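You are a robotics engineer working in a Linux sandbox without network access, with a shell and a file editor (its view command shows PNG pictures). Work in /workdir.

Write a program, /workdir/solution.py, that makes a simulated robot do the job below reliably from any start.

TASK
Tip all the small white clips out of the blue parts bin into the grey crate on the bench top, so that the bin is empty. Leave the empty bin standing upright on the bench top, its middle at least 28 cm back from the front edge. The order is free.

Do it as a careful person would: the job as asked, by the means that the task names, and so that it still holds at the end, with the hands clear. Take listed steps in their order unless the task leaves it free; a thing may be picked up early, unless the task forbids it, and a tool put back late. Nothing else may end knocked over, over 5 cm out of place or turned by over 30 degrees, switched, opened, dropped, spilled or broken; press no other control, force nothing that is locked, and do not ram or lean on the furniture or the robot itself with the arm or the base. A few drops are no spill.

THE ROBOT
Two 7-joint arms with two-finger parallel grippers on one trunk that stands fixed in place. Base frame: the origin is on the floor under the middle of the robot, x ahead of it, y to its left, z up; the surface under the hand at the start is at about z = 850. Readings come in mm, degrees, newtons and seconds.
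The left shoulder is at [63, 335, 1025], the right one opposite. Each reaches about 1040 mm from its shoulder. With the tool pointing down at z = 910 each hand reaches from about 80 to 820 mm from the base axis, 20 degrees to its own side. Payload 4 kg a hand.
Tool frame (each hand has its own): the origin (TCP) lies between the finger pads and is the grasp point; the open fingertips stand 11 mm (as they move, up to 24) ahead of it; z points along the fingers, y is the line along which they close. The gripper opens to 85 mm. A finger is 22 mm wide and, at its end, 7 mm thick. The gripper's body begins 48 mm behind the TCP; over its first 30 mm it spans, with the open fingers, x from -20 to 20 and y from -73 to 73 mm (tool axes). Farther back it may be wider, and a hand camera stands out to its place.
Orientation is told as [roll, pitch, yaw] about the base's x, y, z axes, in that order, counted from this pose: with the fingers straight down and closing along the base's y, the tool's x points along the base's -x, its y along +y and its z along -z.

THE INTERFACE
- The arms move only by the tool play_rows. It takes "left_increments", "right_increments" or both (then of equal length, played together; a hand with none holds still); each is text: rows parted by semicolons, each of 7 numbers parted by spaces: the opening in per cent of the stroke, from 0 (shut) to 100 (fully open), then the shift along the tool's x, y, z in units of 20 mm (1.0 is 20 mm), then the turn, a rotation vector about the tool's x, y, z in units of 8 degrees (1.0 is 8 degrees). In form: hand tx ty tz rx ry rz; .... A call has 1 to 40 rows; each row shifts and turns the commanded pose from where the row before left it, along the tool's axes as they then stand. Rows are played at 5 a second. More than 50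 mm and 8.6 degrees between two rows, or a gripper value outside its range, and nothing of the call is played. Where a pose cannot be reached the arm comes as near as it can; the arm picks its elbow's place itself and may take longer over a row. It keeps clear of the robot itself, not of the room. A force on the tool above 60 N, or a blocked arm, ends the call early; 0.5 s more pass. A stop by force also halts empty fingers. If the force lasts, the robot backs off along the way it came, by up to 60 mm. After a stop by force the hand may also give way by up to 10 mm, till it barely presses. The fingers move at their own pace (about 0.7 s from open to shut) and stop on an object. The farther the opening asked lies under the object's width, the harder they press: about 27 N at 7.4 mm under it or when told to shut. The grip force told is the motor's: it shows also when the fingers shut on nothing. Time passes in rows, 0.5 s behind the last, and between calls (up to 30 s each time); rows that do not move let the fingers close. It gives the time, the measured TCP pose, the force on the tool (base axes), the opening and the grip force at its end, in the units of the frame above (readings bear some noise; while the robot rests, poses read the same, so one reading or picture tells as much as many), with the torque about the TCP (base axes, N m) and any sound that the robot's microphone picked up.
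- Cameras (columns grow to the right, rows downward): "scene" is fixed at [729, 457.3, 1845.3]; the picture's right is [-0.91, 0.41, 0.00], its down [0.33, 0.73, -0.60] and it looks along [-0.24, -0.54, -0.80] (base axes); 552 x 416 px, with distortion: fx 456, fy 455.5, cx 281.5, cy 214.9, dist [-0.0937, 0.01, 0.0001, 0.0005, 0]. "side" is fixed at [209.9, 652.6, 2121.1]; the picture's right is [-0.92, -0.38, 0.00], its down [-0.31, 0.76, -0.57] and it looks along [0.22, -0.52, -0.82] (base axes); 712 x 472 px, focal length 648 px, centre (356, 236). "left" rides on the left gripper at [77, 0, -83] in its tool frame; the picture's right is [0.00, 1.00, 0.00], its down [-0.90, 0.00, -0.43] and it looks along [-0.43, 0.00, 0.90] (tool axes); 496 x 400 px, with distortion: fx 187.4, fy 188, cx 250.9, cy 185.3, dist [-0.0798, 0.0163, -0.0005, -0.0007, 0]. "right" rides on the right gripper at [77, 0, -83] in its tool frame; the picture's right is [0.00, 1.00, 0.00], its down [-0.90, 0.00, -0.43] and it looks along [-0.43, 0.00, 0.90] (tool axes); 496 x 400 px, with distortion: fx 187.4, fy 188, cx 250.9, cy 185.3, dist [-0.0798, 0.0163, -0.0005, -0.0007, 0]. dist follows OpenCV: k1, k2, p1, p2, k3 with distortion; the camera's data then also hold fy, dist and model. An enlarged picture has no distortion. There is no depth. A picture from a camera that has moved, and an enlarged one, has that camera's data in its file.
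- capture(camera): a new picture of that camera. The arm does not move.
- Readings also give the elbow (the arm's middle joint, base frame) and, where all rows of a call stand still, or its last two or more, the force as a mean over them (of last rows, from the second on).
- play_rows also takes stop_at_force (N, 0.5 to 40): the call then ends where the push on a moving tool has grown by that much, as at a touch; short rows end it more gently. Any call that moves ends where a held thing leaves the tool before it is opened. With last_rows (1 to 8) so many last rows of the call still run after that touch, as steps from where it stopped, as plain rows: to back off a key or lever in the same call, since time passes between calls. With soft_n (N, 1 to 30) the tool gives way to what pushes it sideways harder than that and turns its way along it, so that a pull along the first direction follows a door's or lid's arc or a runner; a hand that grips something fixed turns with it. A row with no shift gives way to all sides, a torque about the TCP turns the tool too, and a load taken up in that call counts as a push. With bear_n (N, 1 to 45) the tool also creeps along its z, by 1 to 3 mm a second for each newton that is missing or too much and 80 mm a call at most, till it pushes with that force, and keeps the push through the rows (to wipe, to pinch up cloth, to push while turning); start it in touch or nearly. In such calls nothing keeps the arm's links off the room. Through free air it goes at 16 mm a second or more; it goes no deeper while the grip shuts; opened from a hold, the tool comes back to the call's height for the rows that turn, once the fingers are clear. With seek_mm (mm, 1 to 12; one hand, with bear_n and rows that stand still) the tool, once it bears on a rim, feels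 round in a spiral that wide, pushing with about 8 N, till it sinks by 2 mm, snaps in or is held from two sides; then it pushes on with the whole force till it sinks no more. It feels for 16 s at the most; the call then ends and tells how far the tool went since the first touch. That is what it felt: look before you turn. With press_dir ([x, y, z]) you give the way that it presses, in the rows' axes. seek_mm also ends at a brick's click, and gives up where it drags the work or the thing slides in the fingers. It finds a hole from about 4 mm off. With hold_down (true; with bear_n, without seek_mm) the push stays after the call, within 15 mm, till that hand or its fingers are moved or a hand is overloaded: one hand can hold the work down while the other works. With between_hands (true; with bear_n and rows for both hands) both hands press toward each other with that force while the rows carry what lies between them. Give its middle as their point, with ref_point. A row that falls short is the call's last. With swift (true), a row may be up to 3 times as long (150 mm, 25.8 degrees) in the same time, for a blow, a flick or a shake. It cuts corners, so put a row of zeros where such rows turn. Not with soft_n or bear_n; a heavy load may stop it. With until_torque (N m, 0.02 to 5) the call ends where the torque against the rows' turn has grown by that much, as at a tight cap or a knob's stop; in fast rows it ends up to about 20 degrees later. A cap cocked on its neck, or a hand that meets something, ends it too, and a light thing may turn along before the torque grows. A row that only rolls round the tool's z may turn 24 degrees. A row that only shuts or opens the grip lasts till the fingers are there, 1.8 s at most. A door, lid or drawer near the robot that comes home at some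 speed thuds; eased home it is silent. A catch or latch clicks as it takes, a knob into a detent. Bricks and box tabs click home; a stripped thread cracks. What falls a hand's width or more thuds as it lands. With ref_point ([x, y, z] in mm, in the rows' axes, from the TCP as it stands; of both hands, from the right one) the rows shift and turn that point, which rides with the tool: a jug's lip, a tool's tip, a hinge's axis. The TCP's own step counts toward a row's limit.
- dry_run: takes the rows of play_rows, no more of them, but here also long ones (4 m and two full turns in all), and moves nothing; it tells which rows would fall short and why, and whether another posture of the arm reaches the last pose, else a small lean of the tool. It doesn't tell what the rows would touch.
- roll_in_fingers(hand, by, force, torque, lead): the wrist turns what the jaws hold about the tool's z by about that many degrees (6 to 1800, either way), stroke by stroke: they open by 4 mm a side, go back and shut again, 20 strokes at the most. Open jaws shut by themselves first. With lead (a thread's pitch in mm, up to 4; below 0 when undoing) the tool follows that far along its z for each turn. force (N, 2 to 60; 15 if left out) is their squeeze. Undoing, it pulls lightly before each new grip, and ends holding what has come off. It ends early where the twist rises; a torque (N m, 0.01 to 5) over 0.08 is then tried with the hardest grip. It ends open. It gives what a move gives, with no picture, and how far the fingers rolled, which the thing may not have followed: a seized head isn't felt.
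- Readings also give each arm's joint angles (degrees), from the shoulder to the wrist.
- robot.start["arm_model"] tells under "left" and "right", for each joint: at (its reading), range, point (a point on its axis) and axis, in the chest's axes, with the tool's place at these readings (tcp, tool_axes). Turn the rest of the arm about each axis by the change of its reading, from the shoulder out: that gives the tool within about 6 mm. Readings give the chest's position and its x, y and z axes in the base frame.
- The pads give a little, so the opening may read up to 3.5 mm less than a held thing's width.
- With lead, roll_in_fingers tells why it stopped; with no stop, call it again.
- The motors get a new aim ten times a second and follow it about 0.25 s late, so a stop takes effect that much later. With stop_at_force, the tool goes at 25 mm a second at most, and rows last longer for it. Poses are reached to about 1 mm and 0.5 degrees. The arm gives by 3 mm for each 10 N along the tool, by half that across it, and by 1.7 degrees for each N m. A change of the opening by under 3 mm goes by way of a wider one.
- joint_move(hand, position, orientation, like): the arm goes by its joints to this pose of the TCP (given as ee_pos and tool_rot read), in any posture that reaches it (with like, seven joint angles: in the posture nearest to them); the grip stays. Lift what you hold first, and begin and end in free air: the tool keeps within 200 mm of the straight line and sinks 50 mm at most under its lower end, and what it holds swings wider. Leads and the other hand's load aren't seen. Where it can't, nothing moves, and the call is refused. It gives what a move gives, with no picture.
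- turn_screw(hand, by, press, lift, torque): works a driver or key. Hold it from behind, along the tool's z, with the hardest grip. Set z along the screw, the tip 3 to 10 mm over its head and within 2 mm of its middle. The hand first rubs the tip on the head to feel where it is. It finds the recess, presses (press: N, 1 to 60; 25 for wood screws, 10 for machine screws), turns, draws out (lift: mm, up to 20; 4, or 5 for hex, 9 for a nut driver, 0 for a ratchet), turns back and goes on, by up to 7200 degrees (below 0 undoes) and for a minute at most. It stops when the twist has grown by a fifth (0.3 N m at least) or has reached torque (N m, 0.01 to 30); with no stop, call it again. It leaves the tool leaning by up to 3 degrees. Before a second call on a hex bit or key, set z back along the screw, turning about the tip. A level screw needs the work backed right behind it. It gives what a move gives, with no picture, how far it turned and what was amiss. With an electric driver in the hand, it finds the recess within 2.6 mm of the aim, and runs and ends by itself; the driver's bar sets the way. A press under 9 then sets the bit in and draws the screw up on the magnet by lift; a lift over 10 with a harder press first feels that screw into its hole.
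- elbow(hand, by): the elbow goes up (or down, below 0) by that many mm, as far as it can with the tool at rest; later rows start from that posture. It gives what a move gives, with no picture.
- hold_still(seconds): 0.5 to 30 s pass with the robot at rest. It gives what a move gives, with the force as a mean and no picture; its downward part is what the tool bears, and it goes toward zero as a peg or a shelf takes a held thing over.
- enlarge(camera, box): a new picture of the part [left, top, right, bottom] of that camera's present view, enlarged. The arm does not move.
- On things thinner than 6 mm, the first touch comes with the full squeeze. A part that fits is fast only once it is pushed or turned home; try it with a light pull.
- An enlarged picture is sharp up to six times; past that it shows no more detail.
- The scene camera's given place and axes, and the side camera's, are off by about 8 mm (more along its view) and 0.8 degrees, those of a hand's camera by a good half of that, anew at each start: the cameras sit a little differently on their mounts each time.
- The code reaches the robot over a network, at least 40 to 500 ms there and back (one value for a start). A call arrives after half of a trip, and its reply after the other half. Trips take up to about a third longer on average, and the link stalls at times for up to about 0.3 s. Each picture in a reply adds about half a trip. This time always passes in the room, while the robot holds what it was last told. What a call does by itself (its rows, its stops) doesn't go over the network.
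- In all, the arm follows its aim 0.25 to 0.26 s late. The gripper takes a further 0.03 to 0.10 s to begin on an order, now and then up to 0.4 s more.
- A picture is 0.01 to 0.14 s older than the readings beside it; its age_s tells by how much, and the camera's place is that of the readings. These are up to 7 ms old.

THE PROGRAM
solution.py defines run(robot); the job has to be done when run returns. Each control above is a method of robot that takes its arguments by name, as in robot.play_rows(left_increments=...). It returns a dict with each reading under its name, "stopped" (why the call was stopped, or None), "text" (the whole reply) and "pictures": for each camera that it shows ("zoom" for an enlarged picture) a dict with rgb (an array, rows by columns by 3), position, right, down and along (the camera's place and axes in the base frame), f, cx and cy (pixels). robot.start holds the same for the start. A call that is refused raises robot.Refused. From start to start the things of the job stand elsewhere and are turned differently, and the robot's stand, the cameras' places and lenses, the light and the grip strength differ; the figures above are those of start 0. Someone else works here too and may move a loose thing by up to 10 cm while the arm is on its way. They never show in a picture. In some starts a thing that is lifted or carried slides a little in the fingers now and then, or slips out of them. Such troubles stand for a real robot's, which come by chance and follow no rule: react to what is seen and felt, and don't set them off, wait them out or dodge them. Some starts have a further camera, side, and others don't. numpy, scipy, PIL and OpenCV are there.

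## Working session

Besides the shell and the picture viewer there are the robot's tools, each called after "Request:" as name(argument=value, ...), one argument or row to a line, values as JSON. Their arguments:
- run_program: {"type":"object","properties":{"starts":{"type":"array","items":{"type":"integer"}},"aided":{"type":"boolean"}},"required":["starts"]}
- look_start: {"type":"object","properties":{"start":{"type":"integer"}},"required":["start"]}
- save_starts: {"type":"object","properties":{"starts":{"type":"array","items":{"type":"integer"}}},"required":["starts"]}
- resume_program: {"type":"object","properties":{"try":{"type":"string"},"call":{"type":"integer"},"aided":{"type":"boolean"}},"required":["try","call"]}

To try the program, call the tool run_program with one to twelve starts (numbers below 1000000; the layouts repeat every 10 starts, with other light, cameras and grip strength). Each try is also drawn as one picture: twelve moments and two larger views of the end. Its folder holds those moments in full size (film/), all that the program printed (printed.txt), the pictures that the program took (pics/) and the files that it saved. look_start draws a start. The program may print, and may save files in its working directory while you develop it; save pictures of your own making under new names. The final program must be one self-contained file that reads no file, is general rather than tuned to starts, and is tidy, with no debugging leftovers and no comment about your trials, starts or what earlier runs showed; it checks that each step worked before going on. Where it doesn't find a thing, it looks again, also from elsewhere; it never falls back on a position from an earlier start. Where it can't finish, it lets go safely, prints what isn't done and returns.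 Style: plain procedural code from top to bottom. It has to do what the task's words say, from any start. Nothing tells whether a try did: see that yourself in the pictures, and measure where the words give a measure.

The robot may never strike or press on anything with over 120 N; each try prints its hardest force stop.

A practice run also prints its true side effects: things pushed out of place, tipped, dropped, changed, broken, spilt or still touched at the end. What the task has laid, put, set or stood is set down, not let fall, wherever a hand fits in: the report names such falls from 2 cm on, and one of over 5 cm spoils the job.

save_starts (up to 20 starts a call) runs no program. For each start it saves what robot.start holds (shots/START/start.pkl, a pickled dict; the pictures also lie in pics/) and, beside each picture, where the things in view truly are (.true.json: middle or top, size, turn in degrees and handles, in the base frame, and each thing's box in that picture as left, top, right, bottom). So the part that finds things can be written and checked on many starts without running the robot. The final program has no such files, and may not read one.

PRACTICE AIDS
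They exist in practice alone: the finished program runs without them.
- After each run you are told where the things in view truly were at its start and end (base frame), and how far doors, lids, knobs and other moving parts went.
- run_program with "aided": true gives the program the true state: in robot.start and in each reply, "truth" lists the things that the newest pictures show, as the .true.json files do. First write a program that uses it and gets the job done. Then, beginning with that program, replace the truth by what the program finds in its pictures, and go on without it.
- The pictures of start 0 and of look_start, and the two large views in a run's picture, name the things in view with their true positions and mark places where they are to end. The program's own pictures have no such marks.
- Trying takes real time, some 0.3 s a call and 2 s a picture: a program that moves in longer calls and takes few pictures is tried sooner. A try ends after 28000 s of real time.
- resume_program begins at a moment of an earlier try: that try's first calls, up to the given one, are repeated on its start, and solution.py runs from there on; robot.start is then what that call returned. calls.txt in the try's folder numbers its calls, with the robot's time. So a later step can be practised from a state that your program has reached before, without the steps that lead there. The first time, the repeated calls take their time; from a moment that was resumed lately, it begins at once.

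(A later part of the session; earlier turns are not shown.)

Request:
run_program(
  starts=[100,101,102,103,104,105,106,107,108,109],
)

```text
start 100: the program ran to its end; ended at 98 s after 33 calls; force stops 0; side effects: none; picture: runs/013_start100/film.png
truly, at the start (base frame, mm): clips bin middle [508.0, 194.0, 912.0], turned 67.0 degrees; grey crate middle [532.0, -212.0, 910.0], turned 146.0 degrees; white trim clip middle [575.0, 98.0, 861.0], turned 36.0 degrees; white trim clip middle [575.0, 134.0, 861.0], turned -147.0 degrees; white trim clip middle [541.0, 113.0, 861.0], turned -49.0 degrees; white trim clip middle [546.0, 152.0, 861.0], turned 60.0 degrees; white trim clip middle [561.0, 117.0, 861.0], turned 177.0 degrees; white trim clip middle [594.0, 174.0, 861.0], turned 165.0 degrees; white trim clip middle [516.0, 140.0, 861.0], turned -168.0 degrees; white trim clip middle [558.0, 176.0, 861.0], turned -125.0 degrees; white trim clip middle [573.0, 153.0, 861.0], turned -46.0 degrees; checking bench top [720.0, 20.0, 850.0], turned -90.0 degrees
truly, at the end (base frame, mm): clips bin middle [585.0, 135.0, 912.0], turned 67.0 degrees; grey crate middle [532.0, -212.0, 910.0], turned 146.0 degrees; white trim clip middle [501.0, -225.0, 861.0], turned 178.0 degrees; white trim clip middle [519.0, -119.0, 865.0], turned 118.0 degrees; white trim clip middle [387.0, -189.0, 861.0], turned -174.0 degrees; white trim clip middle [342.0, -233.0, 861.0], turned 33.0 degrees; white trim clip middle [471.0, -152.0, 861.0], turned 176.0 degrees; white trim clip middle [568.0, -213.0, 861.0], turned 39.0 degrees; white trim clip middle [554.0, -327.0, 861.0], turned 140.0 degrees; white trim clip middle [462.0, -320.0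, 861.0], turned 20.0 degrees; white trim clip middle [383.0, -234.0, 865.0], turned 19.0 degrees; checking bench top [720.0, 20.0, 850.0], turned -90.0 degrees
truly, parts that move: bench scale tare button slides from 0 (shut) to 2 (open) mm: -0 at the start, -0 to -0 on the way, -0 at the end
Done: the bin is empty and stands 340 mm from the front edge.

start 101: the program ran to its end; ended at 86 s after 33 calls; force stops 0; side effects: none; picture: runs/013_start101/film.png
truly, at the start (base frame, mm): clips bin middle [589.0, 259.0, 912.0], turned 79.0 degrees; grey crate middle [654.0, -187.0, 910.0], turned 82.0 degrees; white trim clip middle [675.0, 180.0, 861.0], turned 48.0 degrees; white trim clip middle [668.0, 215.0, 861.0], turned -134.0 degrees; white trim clip middle [638.0, 187.0, 861.0], turned -37.0 degrees; white trim clip middle [635.0, 226.0, 861.0], turned 73.0 degrees; white trim clip middle [657.0, 195.0, 861.0], turned -170.0 degrees; white trim clip middle [677.0, 258.0, 861.0], turned 178.0 degrees; white trim clip middle [609.0, 208.0, 861.0], turned -156.0 degrees; white trim clip middle [642.0, 252.0, 861.0], turned -112.0 degrees; white trim clip middle [661.0, 233.0, 861.0], turned -34.0 degrees; checking bench top [770.0, 70.0, 850.0], turned -90.0 degrees
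truly, at the end (base frame, mm): clips bin middle [642.0, 282.0, 912.0], turned 80.0 degrees; grey crate middle [654.0, -187.0, 910.0], turned 82.0 degrees; white trim clip middle [700.0, -227.0, 861.0], turned -88.0 degrees; white trim clip middle [755.0, -35.0, 861.0], turned -19.0 degrees; white trim clip middle [771.0, -182.0, 861.0], turned -177.0 degrees; white trim clip middle [788.0, -87.0, 861.0], turned 56.0 degrees; white trim clip middle [608.0, -221.0, 861.0], turned -161.0 degrees; white trim clip middle [743.0, -61.0, 861.0], turned -168.0 degrees; white trim clip middle [630.0, -87.0, 861.0], turned -33.0 degrees; white trim clip middle [585.0, -178.0, 865.0], turned 107.0 degrees; white trim clip middle [740.0, -29.0, 861.0], turned 20.0 degrees; checking bench top [770.0, 70.0, 850.0], turned -90.0 degrees
Done: the bin is empty and stands 346 mm from the front edge.

start 102: the program ran to its end; ended at 98 s after 33 calls; force stops 0; side effects: none; picture: runs/013_start102/film.png
truly, at the start (base frame, mm): clips bin middle [650.0, 209.0, 912.0], turned 111.0 degrees; grey crate middle [625.0, -182.0, 910.0], turned 130.0 degrees; white trim clip middle [765.0, 186.0, 861.0], turned 80.0 degrees; white trim clip middle [740.0, 212.0, 861.0], turned -103.0 degrees; white trim clip middle [730.0, 173.0, 861.0], turned -5.0 degrees; white trim clip middle [706.0, 205.0, 861.0], turned 104.0 degrees; white trim clip middle [741.0, 190.0, 861.0], turned -139.0 degrees; white trim clip middle [725.0, 254.0, 861.0], turned -151.0 degrees; white trim clip middle [694.0, 175.0, 861.0], turned -124.0 degrees; white trim clip middle [699.0, 231.0, 861.0], turned -81.0 degrees; white trim clip middle [725.0, 224.0, 861.0], turned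 -2.0 degrees; checking bench top [770.0, 70.0, 850.0], turned -90.0 degrees
truly, at the end (base frame, mm): clips bin middle [656.0, 219.0, 912.0], turned 111.0 degrees; grey crate middle [625.0, -182.0, 910.0], turned 130.0 degrees; white trim clip middle [690.0, -244.0, 861.0], turned 73.0 degrees; white trim clip middle [706.0, -114.0, 865.0], turned 110.0 degrees; white trim clip middle [669.0, -58.0, 865.0], turned -64.0 degrees; white trim clip middle [568.0, -160.0, 861.0], turned -20.0 degrees; white trim clip middle [681.0, -79.0, 861.0], turned -16.0 degrees; white trim clip middle [638.0, -26.0, 861.0], turned 148.0 degrees; white trim clip middle [616.0, -51.0, 861.0], turned -120.0 degrees; white trim clip middle [570.0, -230.0, 861.0], turned -78.0 degrees; white trim clip middle [680.0, -113.0, 861.0], turned -153.0 degrees; checking bench top [770.0, 70.0, 850.0], turned -90.0 degrees
Done: the bin is empty and stands 360 mm from the front edge.

start 103: the program ran to its end; ended at 95 s after 33 calls; force stops 0; side effects: none; picture: runs/013_start103/film.png
truly, at the start (base frame, mm): clips bin middle [589.0, 166.0, 912.0], turned 105.0 degrees; grey crate middle [582.0, -233.0, 910.0], turned 10.0 degrees; white trim clip middle [701.0, 132.0, 861.0], turned 74.0 degrees; white trim clip middle [679.0, 161.0, 861.0], turned -108.0 degrees; white trim clip middle [665.0, 123.0, 861.0], turned -11.0 degrees; white trim clip middle [645.0, 157.0, 861.0], turned 98.0 degrees; white trim clip middle [678.0, 138.0, 861.0], turned -144.0 degrees; white trim clip middle [668.0, 204.0, 861.0], turned -156.0 degrees; white trim clip middle [629.0, 128.0, 861.0], turned -130.0 degrees; white trim clip middle [640.0, 183.0,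 861.0], turned -86.0 degrees; white trim clip middle [665.0, 174.0, 861.0], turned -8.0 degrees; checking bench top [770.0, 70.0, 850.0], turned -90.0 degrees
truly, at the end (base frame, mm): clips bin middle [642.0, 185.0, 912.0], turned 106.0 degrees; grey crate middle [582.0, -233.0, 910.0], turned 10.0 degrees; white trim clip middle [589.0, -159.0, 861.0], turned 107.0 degrees; white trim clip middle [672.0, -193.0, 861.0], turned -155.0 degrees; white trim clip middle [703.0, -98.0, 865.0], turned 127.0 degrees; white trim clip middle [673.0, -106.0, 861.0], turned -85.0 degrees; white trim clip middle [711.0, -122.0, 861.0], turned 167.0 degrees; white trim clip middle [623.0, -215.0, 861.0], turned 140.0 degrees; white trim clip middle [709.0, -245.0, 865.0], turned -17.0 degrees; white trim clip middle [670.0, -91.0, 865.0], turned -94.0 degrees; white trim clip middle [567.0, -183.0, 861.0], turned 175.0 degrees; checking bench top [770.0, 70.0, 850.0], turned -90.0 degrees
Done: the bin is empty and stands 345 mm from the front edge.

start 104: the program ran to its end; ended at 87 s after 33 calls; force stops 0; side effects: none; picture: runs/013_start104/film.png
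truly, at the start (base frame, mm): clips bin middle [665.0, 194.0, 912.0], turned 90.0 degrees; grey crate middle [611.0, -146.0, 910.0], turned -109.0 degrees; white trim clip middle [764.0, 132.0, 861.0], turned 59.0 degrees; white trim clip middle [750.0, 165.0, 861.0], turned -124.0 degrees; white trim clip middle [727.0, 132.0, 861.0], turned -26.0 degrees; white trim clip middle [716.0, 170.0, 861.0], turned 83.0 degrees; white trim clip middle [744.0, 144.0, 861.0], turned -160.0 degrees; white trim clip middle [752.0, 209.0, 861.0], turned -172.0 degrees; white trim clip middle [694.0, 147.0, 861.0], turned -145.0 degrees; white trim clip middle [718.0, 197.0, 861.0], turned -102.0 degrees; white trim clip middle [740.0, 181.0, 861.0], turned -23.0 degrees; checking bench top [770.0, 20.0, 850.0], turned -90.0 degrees
truly, at the end (base frame, mm): clips bin middle [662.0, 250.0, 912.0], turned 92.0 degrees; grey crate middle [611.0, -146.0, 910.0], turned -109.0 degrees; white trim clip middle [653.0, -19.0, 861.0], turned -71.0 degrees; white trim clip middle [688.0, -205.0, 861.0], turned -4.0 degrees; white trim clip middle [686.0, -131.0, 861.0], turned -130.0 degrees; white trim clip middle [732.0, -25.0, 861.0], turned 96.0 degrees; white trim clip middle [730.0, -9.0, 865.0], turned 130.0 degrees; white trim clip middle [667.0, -145.0, 865.0], turned -61.0 degrees; white trim clip middle [716.0, -77.0, 861.0], turned 168.0 degrees; white trim clip middle [700.0, -57.0, 861.0], turned -27.0 degrees; white trim clip middle [677.0, -168.0, 865.0], turned 131.0 degrees; checking bench top [770.0, 20.0, 850.0], turned -90.0 degrees
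Done: the bin is empty and stands 367 mm from the front edge.

start 105: the program ran to its end; ended at 87 s after 33 calls; force stops 0; side effects: none; picture: runs/013_start105/film.png
truly, at the start (base frame, mm): clips bin middle [554.0, 171.0, 912.0], turned -65.0 degrees; grey crate middle [569.0, -229.0, 910.0], turned 99.0 degrees; white trim clip middle [438.0, 186.0, 861.0], turned -97.0 degrees; white trim clip middle [464.0, 162.0, 861.0], turned 81.0 degrees; white trim clip middle [472.0, 201.0, 861.0], turned 178.0 degrees; white trim clip middle [498.0, 171.0, 861.0], turned -72.0 degrees; white trim clip middle [462.0, 184.0, 861.0], turned 45.0 degrees; white trim clip middle [482.0, 121.0, 861.0], turned 33.0 degrees; white trim clip middle [508.0, 201.0, 861.0], turned 59.0 degrees; white trim clip middle [507.0, 146.0, 861.0], turned 103.0 degrees; white trim clip middle [480.0, 151.0, 861.0], turned -179.0 degrees; checking bench top [770.0, 20.0, 850.0], turned -90.0 degrees
truly, at the end (base frame, mm): clips bin middle [641.0, 252.0, 912.0], turned -40.0 degrees; grey crate middle [569.0, -229.0, 910.0], turned 99.0 degrees; white trim clip middle [546.0, -358.0, 861.0], turned 17.0 degrees; white trim clip middle [606.0, -159.0, 865.0], turned -50.0 degrees; white trim clip middle [475.0, -101.0, 861.0], turned -92.0 degrees; white trim clip middle [508.0, -261.0, 865.0], turned -61.0 degrees; white trim clip middle [450.0, -248.0, 861.0], turned 178.0 degrees; white trim clip middle [591.0, -203.0, 865.0], turned -52.0 degrees; white trim clip middle [608.0, -104.0, 861.0], turned 77.0 degrees; white trim clip middle [670.0, -165.0, 861.0], turned -16.0 degrees; white trim clip middle [539.0, -132.0, 861.0], turned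 62.0 degrees; checking bench top [770.0, 20.0, 850.0], turned -90.0 degrees
Done: the bin is empty and stands 350 mm from the front edge.

start 106: the program ran to its end; ended at 95 s after 33 calls; force stops 0; side effects: none; picture: runs/013_start106/film.png
truly, at the start (base frame, mm): clips bin middle [564.0, 142.0, 912.0], turned -83.0 degrees; grey crate middle [650.0, -230.0, 910.0], turned -90.0 degrees; white trim clip middle [458.0, 191.0, 861.0], turned -114.0 degrees; white trim clip middle [476.0, 160.0, 861.0], turned 64.0 degrees; white trim clip middle [495.0, 195.0, 861.0], turned 161.0 degrees; white trim clip middle [510.0, 159.0, 861.0], turned -90.0 degrees; white trim clip middle [480.0, 182.0, 861.0], turned 28.0 degrees; white trim clip middle [480.0, 116.0, 861.0], turned 16.0 degrees; white trim clip middle [529.0, 185.0, 861.0], turned 42.0 degrees; white trim clip middle [512.0, 132.0, 861.0], turned 85.0 degrees; white trim clip middle [488.0, 145.0, 861.0], turned 164.0 degrees; checking bench top [720.0, 20.0, 850.0], turned -90.0 degrees
truly, at the end (base frame, mm): clips bin middle [585.0, 137.0, 912.0], turned -83.0 degrees; grey crate middle [650.0, -230.0, 910.0], turned -90.0 degrees; white trim clip middle [755.0, -262.0, 865.0], turned 151.0 degrees; white trim clip middle [588.0, -94.0, 861.0], turned -121.0 degrees; white trim clip middle [689.0, -361.0, 865.0], turned -55.0 degrees; white trim clip middle [533.0, -117.0, 865.0], turned -26.0 degrees; white trim clip middle [597.0, -233.0, 861.0], turned -153.0 degrees; white trim clip middle [607.0, -394.0, 861.0], turned 152.0 degrees; white trim clip middle [731.0, -145.0, 861.0], turned -114.0 degrees; white trim clip middle [723.0, -117.0, 865.0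], turned -149.0 degrees; white trim clip middle [641.0, -104.0, 861.0], turned 4.0 degrees; checking bench top [720.0, 20.0, 850.0], turned -90.0 degrees
truly, parts that move: bench scale tare button slides from 0 (shut) to 2 (open) mm: -0 at the start, -0 to -0 on the way, -0 at the end
Done: the bin is empty and stands 342 mm from the front edge.

start 107: the program ran to its end; ended at 85 s after 32 calls; force stops 0; side effects: none; picture: runs/013_start107/film.png
truly, at the start (base frame, mm): clips bin middle [495.0, 234.0, 912.0], turned -114.0 degrees; grey crate middle [584.0, -145.0, 910.0], turned 47.0 degrees; white trim clip middle [429.0, 330.0, 861.0], turned -145.0 degrees; white trim clip middle [428.0, 295.0, 861.0], turned 33.0 degrees; white trim clip middle [463.0, 315.0, 861.0], turned 130.0 degrees; white trim clip middle [458.0, 276.0, 861.0], turned -121.0 degrees; white trim clip middle [443.0, 311.0, 861.0], turned -3.0 degrees; white trim clip middle [410.0, 255.0, 861.0], turned -15.0 degrees; white trim clip middle [487.0, 288.0, 861.0], turned 11.0 degrees; white trim clip middle [445.0, 253.0, 861.0], turned 55.0 degrees; white trim clip middle [431.0, 275.0, 861.0], turned 133.0 degrees; checking bench top [720.0, 120.0, 850.0], turned -90.0 degrees
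truly, at the end (base frame, mm): clips bin middle [585.0, 303.0, 912.0], turned -114.0 degrees; grey crate middle [584.0, -145.0, 910.0], turned 47.0 degrees; white trim clip middle [545.0, -202.0, 861.0], turned 116.0 degrees; white trim clip middle [545.0, -273.0, 861.0], turned -62.0 degrees; white trim clip middle [651.0, -59.0, 865.0], turned 111.0 degrees; white trim clip middle [564.0, -115.0, 865.0], turned -86.0 degrees; white trim clip middle [525.0, -70.0, 865.0], turned 23.0 degrees; white trim clip middle [523.0, -42.0, 861.0], turned 77.0 degrees; white trim clip middle [561.0, -38.0, 865.0], turned -24.0 degrees; white trim clip middle [764.0, -73.0, 861.0], turned -153.0 degrees; white trim clip middle [548.0, -148.0, 861.0], turned 93.0 degrees; checking bench top [720.0, 120.0, 850.0], turned -90.0 degrees
Done: the bin is empty and stands 338 mm from the front edge.

start 108: the program ran to its end; ended at 90 s after 33 calls; force stops 0; side effects: none; picture: runs/013_start108/film.png
truly, at the start (base frame, mm): clips bin middle [623.0, 297.0, 912.0], turned -124.0 degrees; grey crate middle [701.0, -79.0, 910.0], turned 78.0 degrees; white trim clip middle [576.0, 404.0, 861.0], turned -155.0 degrees; white trim clip middle [569.0, 369.0, 861.0], turned 22.0 degrees; white trim clip middle [607.0, 382.0, 861.0], turned 120.0 degrees; white trim clip middle [594.0, 345.0, 861.0], turned -131.0 degrees; white trim clip middle [586.0, 383.0, 861.0], turned -14.0 degrees; white trim clip middle [543.0, 333.0, 861.0], turned -26.0 degrees; white trim clip middle [625.0, 352.0, 861.0], turned 1.0 degrees; white trim clip middle [577.0, 324.0, 861.0], turned 44.0 degrees; white trim clip middle [568.0, 349.0, 861.0], turned 123.0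 degrees; checking bench top [820.0, 70.0, 850.0], turned -90.0 degrees
truly, at the end (base frame, mm): clips bin middle [697.0, 335.0, 912.0], turned -125.0 degrees; grey crate middle [701.0, -79.0, 910.0], turned 78.0 degrees; white trim clip middle [753.0, -14.0, 867.0], turned 68.0 degrees; white trim clip middle [631.0, -13.0, 861.0], turned 18.0 degrees; white trim clip middle [648.0, 26.0, 865.0], turned 131.0 degrees; white trim clip middle [759.0, -31.0, 865.0], turned -42.0 degrees; white trim clip middle [723.0, 75.0, 861.0], turned -123.0 degrees; white trim clip middle [654.0, 66.0, 861.0], turned 46.0 degrees; white trim clip middle [645.0, 106.0, 865.0], turned 99.0 degrees; white trim clip middle [687.0, -74.0, 861.0], turned -179.0 degrees; white trim clip middle [626.0, 98.0, 861.0], turned -37.0 degrees; checking bench top [820.0, 70.0, 850.0], turned -90.0 degrees
Done: the bin is empty and stands 352 mm from the front edge.

start 109: the program ran to its end; ended at 224 s after 83 calls; force stops 0; side effects: none; picture: runs/013_start109/film.png
truly, at the start (base frame, mm): clips bin middle [668.0, 66.0, 912.0], turned 67.0 degrees; grey crate middle [528.0, -262.0, 910.0], turned -7.0 degrees; white trim clip middle [735.0, -30.0, 861.0], turned 36.0 degrees; white trim clip middle [735.0, 6.0, 861.0], turned -146.0 degrees; white trim clip middle [701.0, -15.0, 861.0], turned -49.0 degrees; white trim clip middle [706.0, 24.0, 861.0], turned 60.0 degrees; white trim clip middle [721.0, -11.0, 861.0], turned 177.0 degrees; white trim clip middle [754.0, 46.0, 861.0], turned 165.0 degrees; white trim clip middle [676.0, 12.0, 861.0], turned -168.0 degrees; white trim clip middle [718.0, 48.0, 861.0], turned -125.0 degrees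; white trim clip middle [733.0, 25.0, 861.0], turned -46.0 degrees; checking bench top [720.0, 70.0, 850.0], turned -90.0 degrees
truly, at the end (base frame, mm): clips bin middle [668.0, 74.0, 912.0], turned 67.0 degrees; grey crate middle [528.0, -262.0, 910.0], turned -7.0 degrees; white trim clip middle [551.0, -243.0, 861.0], turned 15.0 degrees; white trim clip middle [667.0, -164.0, 861.0], turned -129.0 degrees; white trim clip middle [635.0, -154.0, 865.0], turned 134.0 degrees; white trim clip middle [501.0, -203.0, 861.0], turned -7.0 degrees; white trim clip middle [612.0, -355.0, 865.0], turned 132.0 degrees; white trim clip middle [546.0, -214.0, 861.0], turned 142.0 degrees; white trim clip middle [649.0, -394.0, 865.0], turned 71.0 degrees; white trim clip middle [417.0, -219.0, 865.0], turned -26.0 degrees; white trim clip middle [586.0, -280.0, 861.0], turned -58.0 degrees; checking bench top [720.0, 70.0, 850.0], turned -90.0 degrees
The bin slid in the fingers or left them.
The bin slid in the fingers or left them.
The bin slid in the fingers or left them.
Done: the bin is empty and stands 422 mm from the front edge.
```

```bash
cd /workdir && cmp main.py solution.py && echo same && ls runs | tail -15 && ls runs/013_start109 && cat runs/013_start109/printed.txt && wc -l solution.py
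```

```text
same
011_start30
012_start0
012_start3
012_start5
012_start7
013_start100
013_start101
013_start102
013_start103
013_start104
013_start105
013_start106
013_start107
013_start108
013_start109
calls.txt
film
film.png
pics
printed.txt
solution.py
The bin slid in the fingers or left them.
The bin slid in the fingers or left them.
The bin slid in the fingers or left them.
Done: the bin is empty and stands 422 mm from the front edge.
790 solution.py
```

```bash
cd /workdir && sed -n 1,400p solution.py
```

```text
"""Tip the clips out of the blue parts bin into the grey crate, then stand the bin well back on the bench.

One hand carries the bin by a wall; the other stands aside and watches with its camera.
Poses are 4 x 4 matrices in the base frame, in mm and degrees. The bin's frame lies in the middle of its
underside with x toward its low wall, the bench's frame on its front edge with x pointing back.
A grip is the pose of the tool in the bin's frame.
"""
import itertools

import cv2
import numpy as np
from numpy.linalg import inv, norm
from scipy import ndimage
from scipy.spatial.transform import Rotation

BENCH_Z = 850.0
BENCH_DEPTH = 780.0
SHELF_DEPTH, SHELF_HEIGHT = 510.0, 420.0    # the lower front edge of the shelf, in the bench's frame
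BIN = np.array([235.0, 150.0, 125.0])
LOW_WALL = 65.0
CRATE = np.array([400.0, 300.0, 120.0])

AIMED_DEPTH = 340.0         # the bin's middle is set down at least this far from the front edge
ACCEPTED_DEPTH = 300.0      # the 280 mm asked for, with room for the error of measuring
CARRY_HEIGHT = 150.0        # of the bin's underside, clear of the crate's rim
HOVER = 160.0               # how far behind its grip the tool stands to look into the bin
TILTS = np.arange(0.0, 126.0, 5.0)
SPOUTS = {0: (117, 0, 65), 45: (117, 50, 65), 75: (85, 73, 110)}    # where the clips leave, for each way of tipping
BRINK = 13                  # up to this one of the tilts the clips stay in the bin
SHUT, AJAR, OPEN = 0, 55, 100       # openings, in per cent
FLAT, ASKEW = 10.0, 40.0    # the widest that the shut fingers stand on a wall held flat, and on one that hangs askew
ROUNDS = 10

HANDS = ("left", "right")
SIDE = {"left": 1, "right": -1}
UP = np.array([0.0, 0.0, 1.0])
DOWN = np.diag([-1.0, 1.0, -1.0])
# Spheres (x, y, z, radius) that cover the gripper and its camera, and the wrist, in the tool's frame.
GRIPPER = np.array([(0, 0, 0, 22), (0, 35, -45, 25), (0, -35, -45, 25), (0, 0, -85, 48), (82, 0, -95, 30),
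                    (-45, 0, -95, 30), (0, 0, -135, 48)], float)
WRIST = np.array([(65, 0, -185, 45), (0, 0, -190, 48), (0, 0, -250, 48), (0, 0, -310, 55)], float)


# Poses

def turn(axis, degrees):
    return Rotation.from_rotvec(np.multiply.outer(degrees, axis), degrees=True).as_matrix()


def frame(axes, place):
    pose = np.zeros(np.shape(axes)[:-2] + (4, 4))
    pose[..., :3, :3], pose[..., :3, 3], pose[..., 3, 3] = axes, place, 1
    return pose


def standing(x, y, yaw, z=BENCH_Z):
    return frame(turn(UP, yaw), [x, y, z])


def pointing(place, yaw, pitch):
    """The tool at this place, its fingers raised by pitch from straight down toward the heading yaw."""
    return frame(turn(UP, yaw) @ turn([0, -1, 0], pitch) @ DOWN, place)


def raised(pose, height):
    return standing(0, 0, 0, height) @ pose


def backed(tool, distance):
    return tool @ standing(0, 0, 0, -distance)


def apply(pose, points):
    return np.asarray(points) @ np.swapaxes(pose[..., :3, :3], -1, -2) + pose[..., None, :3, 3]


def heading(vector):
    return np.degrees(np.arctan2(vector[1], vector[0]))


def apart(a, b):
    """How far two poses differ, in mm, a degree counting as 3 mm."""
    angle = Rotation.from_matrix(np.swapaxes(a[..., :3, :3], -1, -2) @ b[..., :3, :3]).magnitude()
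    return norm(a[..., :3, 3] - b[..., :3, 3], axis=-1) + 3 * np.degrees(angle)


def depth_of(pose, bench):
    return (inv(bench) @ pose)[..., 0, 3]


def tool_pose(reply, hand):
    axes = Rotation.from_euler("xyz", reply[hand + "_tool_rot"], degrees=True).as_matrix() @ DOWN
    return frame(axes, reply[hand + "_ee_pos"])


def grid(xs, ys, z):
    return np.stack(np.broadcast_arrays(xs[:, None], ys, z), -1)


def bin_faces():
    l, w, h = BIN / [2, 2, 1]
    sides = [[(-l, y, 0), (l, y, 0), (l, y, h), (-l, y, h)] for y in (-w, w)]
    ends = [[(x, -w, 0), (x, w, 0), (x, w, top), (x, -w, top)] for x, top in ((-l, h), (l, LOW_WALL))]
    return np.array(sides + ends + [[(-l, -w, 0), (l, -w, 0), (l, w, 0), (-l, w, 0)]])


FACES = bin_faces()
EDGES = np.unique(np.linspace(FACES, np.roll(FACES, 1, 1), 7).reshape(-1, 3).round(), axis=0)
CELL = 5.0
CELLS = grid(np.arange(0.0, BENCH_DEPTH, CELL), np.arange(-900.0, 900.0, CELL), 0)


# The arms, for many postures at a time

def arm_of(start, hand):
    model, chest = start["arm_model"][hand], frame(np.transpose(start["chest axes"]), start["chest position"])
    axes = np.array(model["axis"]) @ chest[:3, :3].T
    tool = chest @ frame(np.transpose(model["tool_axes"]), model["tcp"])
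    return dict(hand=hand, at=np.array(model["at"]), range=np.array(model["range"]).T, tool=tool,
                points=apply(chest, model["point"]), axes=axes / norm(axes, axis=1, keepdims=True))


def forward(arm, postures):
    """The tool's poses, and a point on each joint's axis and that axis."""
    moved, points, axes = np.tile(np.eye(4), (len(postures), 1, 1)), [], []
    for point, axis, angles in zip(arm["points"], arm["axes"], (postures - arm["at"]).T):
        points.append(apply(moved, [point])[:, 0])
        axes.append(moved[:, :3, :3] @ axis)
        joint = turn(axis, angles)
        moved = moved @ frame(joint, point - joint @ point)
    return moved @ arm["tool"], np.stack(points, 1), np.stack(axes, 1)


def solve(arm, postures, tools, steps):
    """Move the postures toward the tool poses by damped least squares, easing them off the joints' ends."""
    low, high = arm["range"]
    for _ in range(steps):
        now, points, axes = forward(arm, postures)
        twist = Rotation.from_matrix(tools[:, :3, :3] @ now[:, :3, :3].swapaxes(1, 2)).as_rotvec()
        error = np.hstack([(tools - now)[:, :3, 3] / 300, twist])[..., None]
        rates = np.concatenate([np.cross(axes, now[:, None, :3, 3] - points) / 300, axes], 2)
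        jacobian = rates.swapaxes(1, 2)
        ease = 0.05 * np.radians(np.clip(postures, low + 25, high - 25) - postures)[..., None]
        change = rates @ np.linalg.solve(jacobian @ rates + 1e-3 * np.eye(6), error - jacobian @ ease) + ease
        change = np.degrees(change[..., 0])
        change *= 20 / np.maximum(np.abs(change).max(1, keepdims=True), 20)
        postures = np.clip(postures + change, low, high)
    return postures


def joint_room(arm, postures):
    return np.minimum(postures - arm["range"][0], arm["range"][1] - postures).min(-1)


def outside_of(box, points, size=CRATE):
    """How far the points lie outside a box, seen from above; below zero inside it."""
    beyond = np.abs(apply(inv(box), points)[..., :2]) - size[:2] / 2
    return norm(np.maximum(beyond, 0), axis=-1) + np.minimum(beyond.max(-1), 0)


def level_over(points, radii, crate):
    """The least height at which spheres keep a safe distance from the bench and the crate's walls."""
    gap = np.maximum(np.abs(outside_of(crate, points) + 11) - 41, 0)
    over_wall = np.where(gap <= radii, CARRY_HEIGHT + np.sqrt(np.maximum(radii ** 2 - gap ** 2, 0)), 0)
    return BENCH_Z + np.maximum(over_wall, 65 + radii)


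def shelf_room(points, radii, bench, height=SHELF_HEIGHT):
    local = apply(inv(bench), points)
    return np.hypot(np.maximum(SHELF_DEPTH - local[..., 0], 0), np.maximum(height - local[..., 2], 0)) - radii - 10


def arm_room(arm, postures, bench, crate):
    """The room left between the arm and the furniture. Only the gripper may go under the shelf."""
    tools, joints, _ = forward(arm, postures)
    forearm = np.linspace(joints[:, 3], joints[:, 5], 5, axis=1)
    points = np.hstack([apply(tools, GRIPPER[:, :3]), apply(tools, WRIST[:, :3]), forearm])
    radii = np.r_[GRIPPER[:, 3], WRIST[:, 3], [55] * 5]
    heights = np.where(np.arange(len(radii)) < len(GRIPPER), SHELF_HEIGHT, 0)
    below = points[..., 2] - level_over(points, radii, crate) + 20
    return np.minimum(below, shelf_room(points, radii, bench, heights)).min(1)


def postures_for(arm, posture, tool, bench, crate):
    """The distinct postures with the tool at this pose that the joints can swing to freely, the easiest first."""
    shapes = [(30, 10, 0), (-20, 35, -55), (55, -45, 65)]
    seeds = np.array([posture] + [(*shape, 75, 0, 90, roll) for shape in shapes for roll in (-120, 0, 120)], float)
    tools = np.tile(tool, (len(seeds), 1, 1))
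    reached = solve(arm, seeds, tools, 35)
    reached = reached[apart(forward(arm, reached)[0], tools) < 2]
    effort = np.abs(reached - posture)[:, :6].max(1) / 10 - np.minimum(joint_room(arm, reached), 20)
    kept = []
    for end in reached[effort.argsort()]:
        way = np.linspace(posture, end, 12)[1:]
        high = forward(arm, way)[0][:, 2, 3].min() > BENCH_Z + BIN[2] + 60
        if high and arm_room(arm, way, bench, crate).min() > 5 and all(np.abs(end - k).max() > 25 for k in kept):
            kept.append(end)
    return kept


def rate_paths(arm, postures, paths, grips, bench, crate, spare=0):
    """A mark for each path of the tool: high for easy joints, -inf if out of reach or with too little room to spare."""
    fine, ease, jump = True, 25.0, 0.0
    for tools in paths.swapaxes(0, 1):
        stride = apart(forward(arm, postures)[0], tools)
        before, postures = postures, solve(arm, postures, tools, 4)
        fine &= (apart(forward(arm, postures)[0], tools) < 3) & (arm_room(arm, postures, bench, crate) > spare)
        fine &= shelf_room(apply(tools @ inv(grips), EDGES), 0, bench).min(1) > spare
        ease = np.minimum(ease, joint_room(arm, postures))
        jump = np.maximum(jump, np.abs(postures - before).max(1) * 50 / np.maximum(stride, 50))
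    return np.where(fine & (jump < 22 - spare / 3) & (ease > spare / 2), ease - jump, -np.inf)


# Planning

def grip_on(wall, way, slant):
    """A grip on the middle of the top of the wall that faces this heading, slanted one way along it."""
    outward = turn(UP, wall)[:, 0]
    along = way * np.cross(UP, outward)
    sin, cos = np.sin(np.radians(slant)), np.cos(np.radians(slant))
    x, z = along * cos + UP * sin, along * sin - UP * cos
    return frame(np.c_[x, np.cross(z, x), z], outward * (BIN / 2 - 1.5) + UP * (BIN[2] - 39 * cos + 20 * sin))


def pour_path(upright, grip, lean, swing, target, crate):
    """The bin's poses from upright to tipped out, its spout low over the target in the crate.

    It tips toward its own heading lean while it swings round the vertical, and stays above the rim up to the brink.
    """
    spout = np.array(SPOUTS[abs(lean)]) * [1, np.sign(lean), 1]
    axes = turn(UP, swing * np.minimum(TILTS / 100, 1)) @ upright[:3, :3] @ turn(turn(UP, lean)[:, 1], TILTS)
    aim = target - 30 * turn(UP, heading(axes[-1] @ UP))[:, 0]
    share = np.minimum(TILTS / 75, 1)[:, None]
    path = frame(axes, ((1 - share) * apply(upright, [spout]) + share * aim) * [1, 1, 0] - axes @ spout)
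    hand = np.vstack([GRIPPER, WRIST])
    points = apply(path, np.vstack([EDGES, apply(grip, hand[:, :3])]))
    levels = level_over(points, np.r_[np.zeros(len(EDGES)), hand[:, 3]], crate)
    levels[:BRINK + 1] = np.maximum(levels[:BRINK + 1], BENCH_Z + CARRY_HEIGHT)
    needed = (levels - points[..., 2]).max(1)
    path[:, 2, 3] += (needed - 3 * np.maximum(np.abs(TILTS - TILTS[:, None]) - 5, 0)).max(1)
    return path


def pours_for(hand, upright, grip, bench, crate):
    """The ways to pour with this grip, away from the hand: the bin's paths and a cost for each.

    They aim at the middle of the crate, or somewhat before it where that lies close to the shelf.
    """
    target = crate[:3, 3] - bench[:3, 0] * np.clip(depth_of(crate, bench) - (SHELF_DEPTH - 130), 0, 70)
    paths, costs = [], []
    for lean in (0, 45, -45, 75, -75):
        if lean * grip[1, 3] > 30 * abs(lean):
            continue
        fingers = upright[:3, :3] @ turn(turn(UP, lean)[:, 1], TILTS[-1]) @ grip[:3, 2]
        for aim in range(-120, 1, 15):
            swing = (SIDE[hand] * aim - heading(fingers) + 180) % 360 - 180
            if abs(swing) <= 150:
                paths.append(pour_path(upright, grip, lean, swing, target, crate))
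                costs.append((apply(paths[-1][-4], EDGES)[:, 2].min() - BENCH_Z) / 10 + abs(lean) / 20)
    return paths, costs


def choose_grip(arm, posture, bin_pose, bench, crate):
    """The grip, and the posture to hover in, from which the arm pours best. None if there is none."""
    options = []
    for wall, way, slant in itertools.product((90, -90, 180), (1, -1), (0, 20, 40)):
        grip = grip_on(wall, way, slant)
        grasp = bin_pose @ grip
        lead = [backed(grasp, HOVER), backed(grasp, HOVER / 2), grasp, raised(grasp, CARRY_HEIGHT / 2)]
        hovers = postures_for(arm, posture, lead[0], bench, crate)
        pours = zip(*pours_for(arm["hand"], bin_pose, grip, bench, crate)) if hovers else ()
        for (path, cost), hover in itertools.product(pours, hovers):
            options.append((hover, np.vstack([lead, path @ grip]), grip, cost + slant ** 2 / 120))
    if not options:
        return None
    hovers, paths, grips, costs = map(np.array, zip(*options))
    for spare in (15, 5):
        marks = rate_paths(arm, hovers, paths, grips, bench, crate, spare) - costs
        if np.isfinite(marks.max()):
            return grips[marks.argmax()], hovers[marks.argmax()]
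    return None


def best_paths(arm, posture, paths, costs, grip, bench, crate):
    """Those of the tool's paths that the arm can follow from this posture, the best first."""
    if not paths:
        return []
    marks = rate_paths(arm, np.tile(posture, (len(paths), 1)), np.array(paths), grip, bench, crate) - costs
    return [paths[i] for i in np.argsort(-marks) if np.isfinite(marks[i])]


def ways_down(held, grip, clutter, bench, crate):
    """Paths of the tool that stand the held bin on the bench and leave it, and a cost for each.

    The best places are near, far enough from the edge, away from the crate and on bare bench top.
    """
    here = inv(bench) @ raised(held, BENCH_Z - held[2, 3])
    spots = np.array([standing(x, here[1, 3] + y, heading(here[:, 0]) + yaw, 0)
                      for x in np.arange(AIMED_DEPTH, AIMED_DEPTH + 81, 20)
                      for y in np.arange(-240, 241, 20) for yaw in (0, -25, 25)])
    points = apply(spots, grid(np.linspace(-135, 135, 28), np.linspace(-92, 92, 19), 0).reshape(-1, 3))
    cells = np.moveaxis((points - CELLS[0, 0])[..., :2] / CELL, -1, 0)
    cluttered = ndimage.map_coordinates(clutter, cells, order=0, cval=1).mean(1)
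    gap = outside_of(crate, apply(bench, points)).min(1)
    costs = 200 * cluttered + apart(spots, here) / 10 + np.maximum(60 - gap, 0) / 2
    chosen = [i for i in costs.argsort() if gap[i] > 25][:200]
    paths = [[raised(tool, CARRY_HEIGHT), raised(tool, 65), tool, backed(tool, HOVER / 2), backed(tool, HOVER)]
             for tool in bench @ spots[chosen] @ grip]
    return paths, costs[chosen]


# Seeing

def view_of(picture, first):
    """A picture's brightness, blueness and projection, without distortion or the cast of its camera's first one."""
    colours = first["rgb"][..., :3].reshape(-1, 3).astype(np.float32)
    bright = colours[colours.mean(1) > np.percentile(colours.mean(1), 70)]
    fx, fy = picture["f"], picture.get("fy") or picture["f"]
    lens = np.array([[fx, 0, picture["cx"]], [0, fy, picture["cy"]], [0, 0, 1]])
    dist = np.zeros(5) if picture.get("dist") is None else np.array(picture["dist"], float)
    rgb = cv2.undistort(np.ascontiguousarray(picture["rgb"][..., :3]), lens, dist).astype(np.float32)
    rgb /= np.median(bright / bright.mean(1, keepdims=True), axis=0)
    rgb /= np.percentile(rgb.mean(2), 84)
    soft = cv2.GaussianBlur(rgb, (0, 0), 0.7)
    blue = (soft[..., 2] - soft[..., 0]) / (soft[..., 2] + soft[..., 0] + 0.08)
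    axes, eye = np.array([picture["right"], picture["down"], picture["along"]]), np.array(picture["position"])
    return dict(rgb=rgb, grey=soft.mean(2), blue=blue, eye=eye, rays=lens @ axes)


def sample(view, image, points, outside=0.0):
    """The image's values where a grid of points appears in the view."""
    seen = (points - view["eye"]) @ view["rays"].T
    pixels = np.where(seen[..., 2:] > 1, seen[..., :2] / np.maximum(seen[..., 2:], 1), -9).astype(np.float32)
    return cv2.remap(image, pixels, None, cv2.INTER_LINEAR, borderValue=(outside,) * 3)


def outline(view, faces):
    """The pixels that the faces cover, as a mask, and the part of the picture that it belongs to."""
    polygons = []
    for corners in (faces - view["eye"]) @ view["rays"].T:
        ahead = []
        for a, b in zip(corners, np.roll(corners, -1, 0)):
            if a[2] >= 8:
                ahead.append(a[:2] / a[2])
            if (a[2] >= 8) != (b[2] >= 8):
                ahead.append((a + (b - a) * (8 - a[2]) / (b[2] - a[2]))[:2] / 8)
        if ahead:
            polygons.append(np.array(ahead))
    pixels, size = np.vstack(polygons or [(0, 0)]), np.array(view["grey"].shape[::-1])
    low = np.clip(pixels.min(0) - 2, 0, size - 1).astype(int)
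    high = np.clip(pixels.max(0) + 3, low + 1, size).astype(int)
    mask = np.zeros((high - low)[::-1], np.uint8)
    for polygon in polygons:
        cv2.fillConvexPoly(mask, np.round((polygon - low) * 16).astype(np.int32), 1, cv2.LINE_8, 4)
    return mask, (slice(low[1], high[1]), slice(low[0], high[0]))


def climb(score, start, steps, halvings):
    """Pattern search for the greatest score near the start: that score and where it is."""
    at, moves = np.array(start, float), np.vstack([np.diag(steps), -np.diag(steps)]).astype(float)
    best = score(at)
    for _ in range(halvings):
        for _ in range(15):
            before = at
            for move in [*moves, None]:
                trial = 2 * at - before if move is None else at + move
                value = score(trial)
                if value > best:
                    best, at = value, trial
            if at is before:
                break
        moves /= 2
    return best, at


def find_bench(views):
    """The bench's frame, from the long step between the floor and the pale top. None if it doesn't show."""
    xs, best, bench = np.arange(80.0, 520.0, 2.0), 0.12, None
    for yaw in np.arange(-15, 15.1, 0.5):
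        points = apply(standing(0, 0, yaw), grid(xs, np.arange(-450.0, 451.0, 10.0), 0))
        light = np.array([np.minimum(sample(view, view["rgb"][..., 2], points, np.nan), 1) ** 2 for view in views])
        rise = np.clip(np.nan_to_num(light[:, 4:] - light[:, :-4]), -0.5, 0.5).mean((0, 2))
        rise = ndimage.gaussian_filter1d(rise, 1.5)
        if rise.max() > best:
            best, bench = rise.max(), standing(0, 0, yaw) @ standing(xs[rise.argmax() + 2], 0, 0, 0)
    return bench


def bin_evidence(view, bench):
    """Per pixel: 1 for blue and small gaps in it, 0 for black and for blue beyond the bench top, else -1."""
    evidence = np.clip((view["blue"] - 0.16) / 0.08, -1, 1)
    gaps, _ = ndimage.label(evidence < 0.5)
    evidence[(np.bincount(gaps.ravel()) < 400)[gaps]] = 1
    black = ndimage.maximum_filter((view["grey"] < 0.3) & (view["blue"] < 0.12), 3)
    rows, columns = np.indices(evidence.shape)
    rays = np.dstack([columns, rows, np.ones_like(rows)]) @ inv(view["rays"]).T
    on_bench = view["eye"] + rays * (BENCH_Z - view["eye"][2]) / np.minimum(rays[..., 2:], -1e-6)
    beyond = apply(inv(bench), on_bench)[..., 0] > BENCH_DEPTH - 25
    return np.where(np.where(evidence < 0, black, beyond), 0, evidence)
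```

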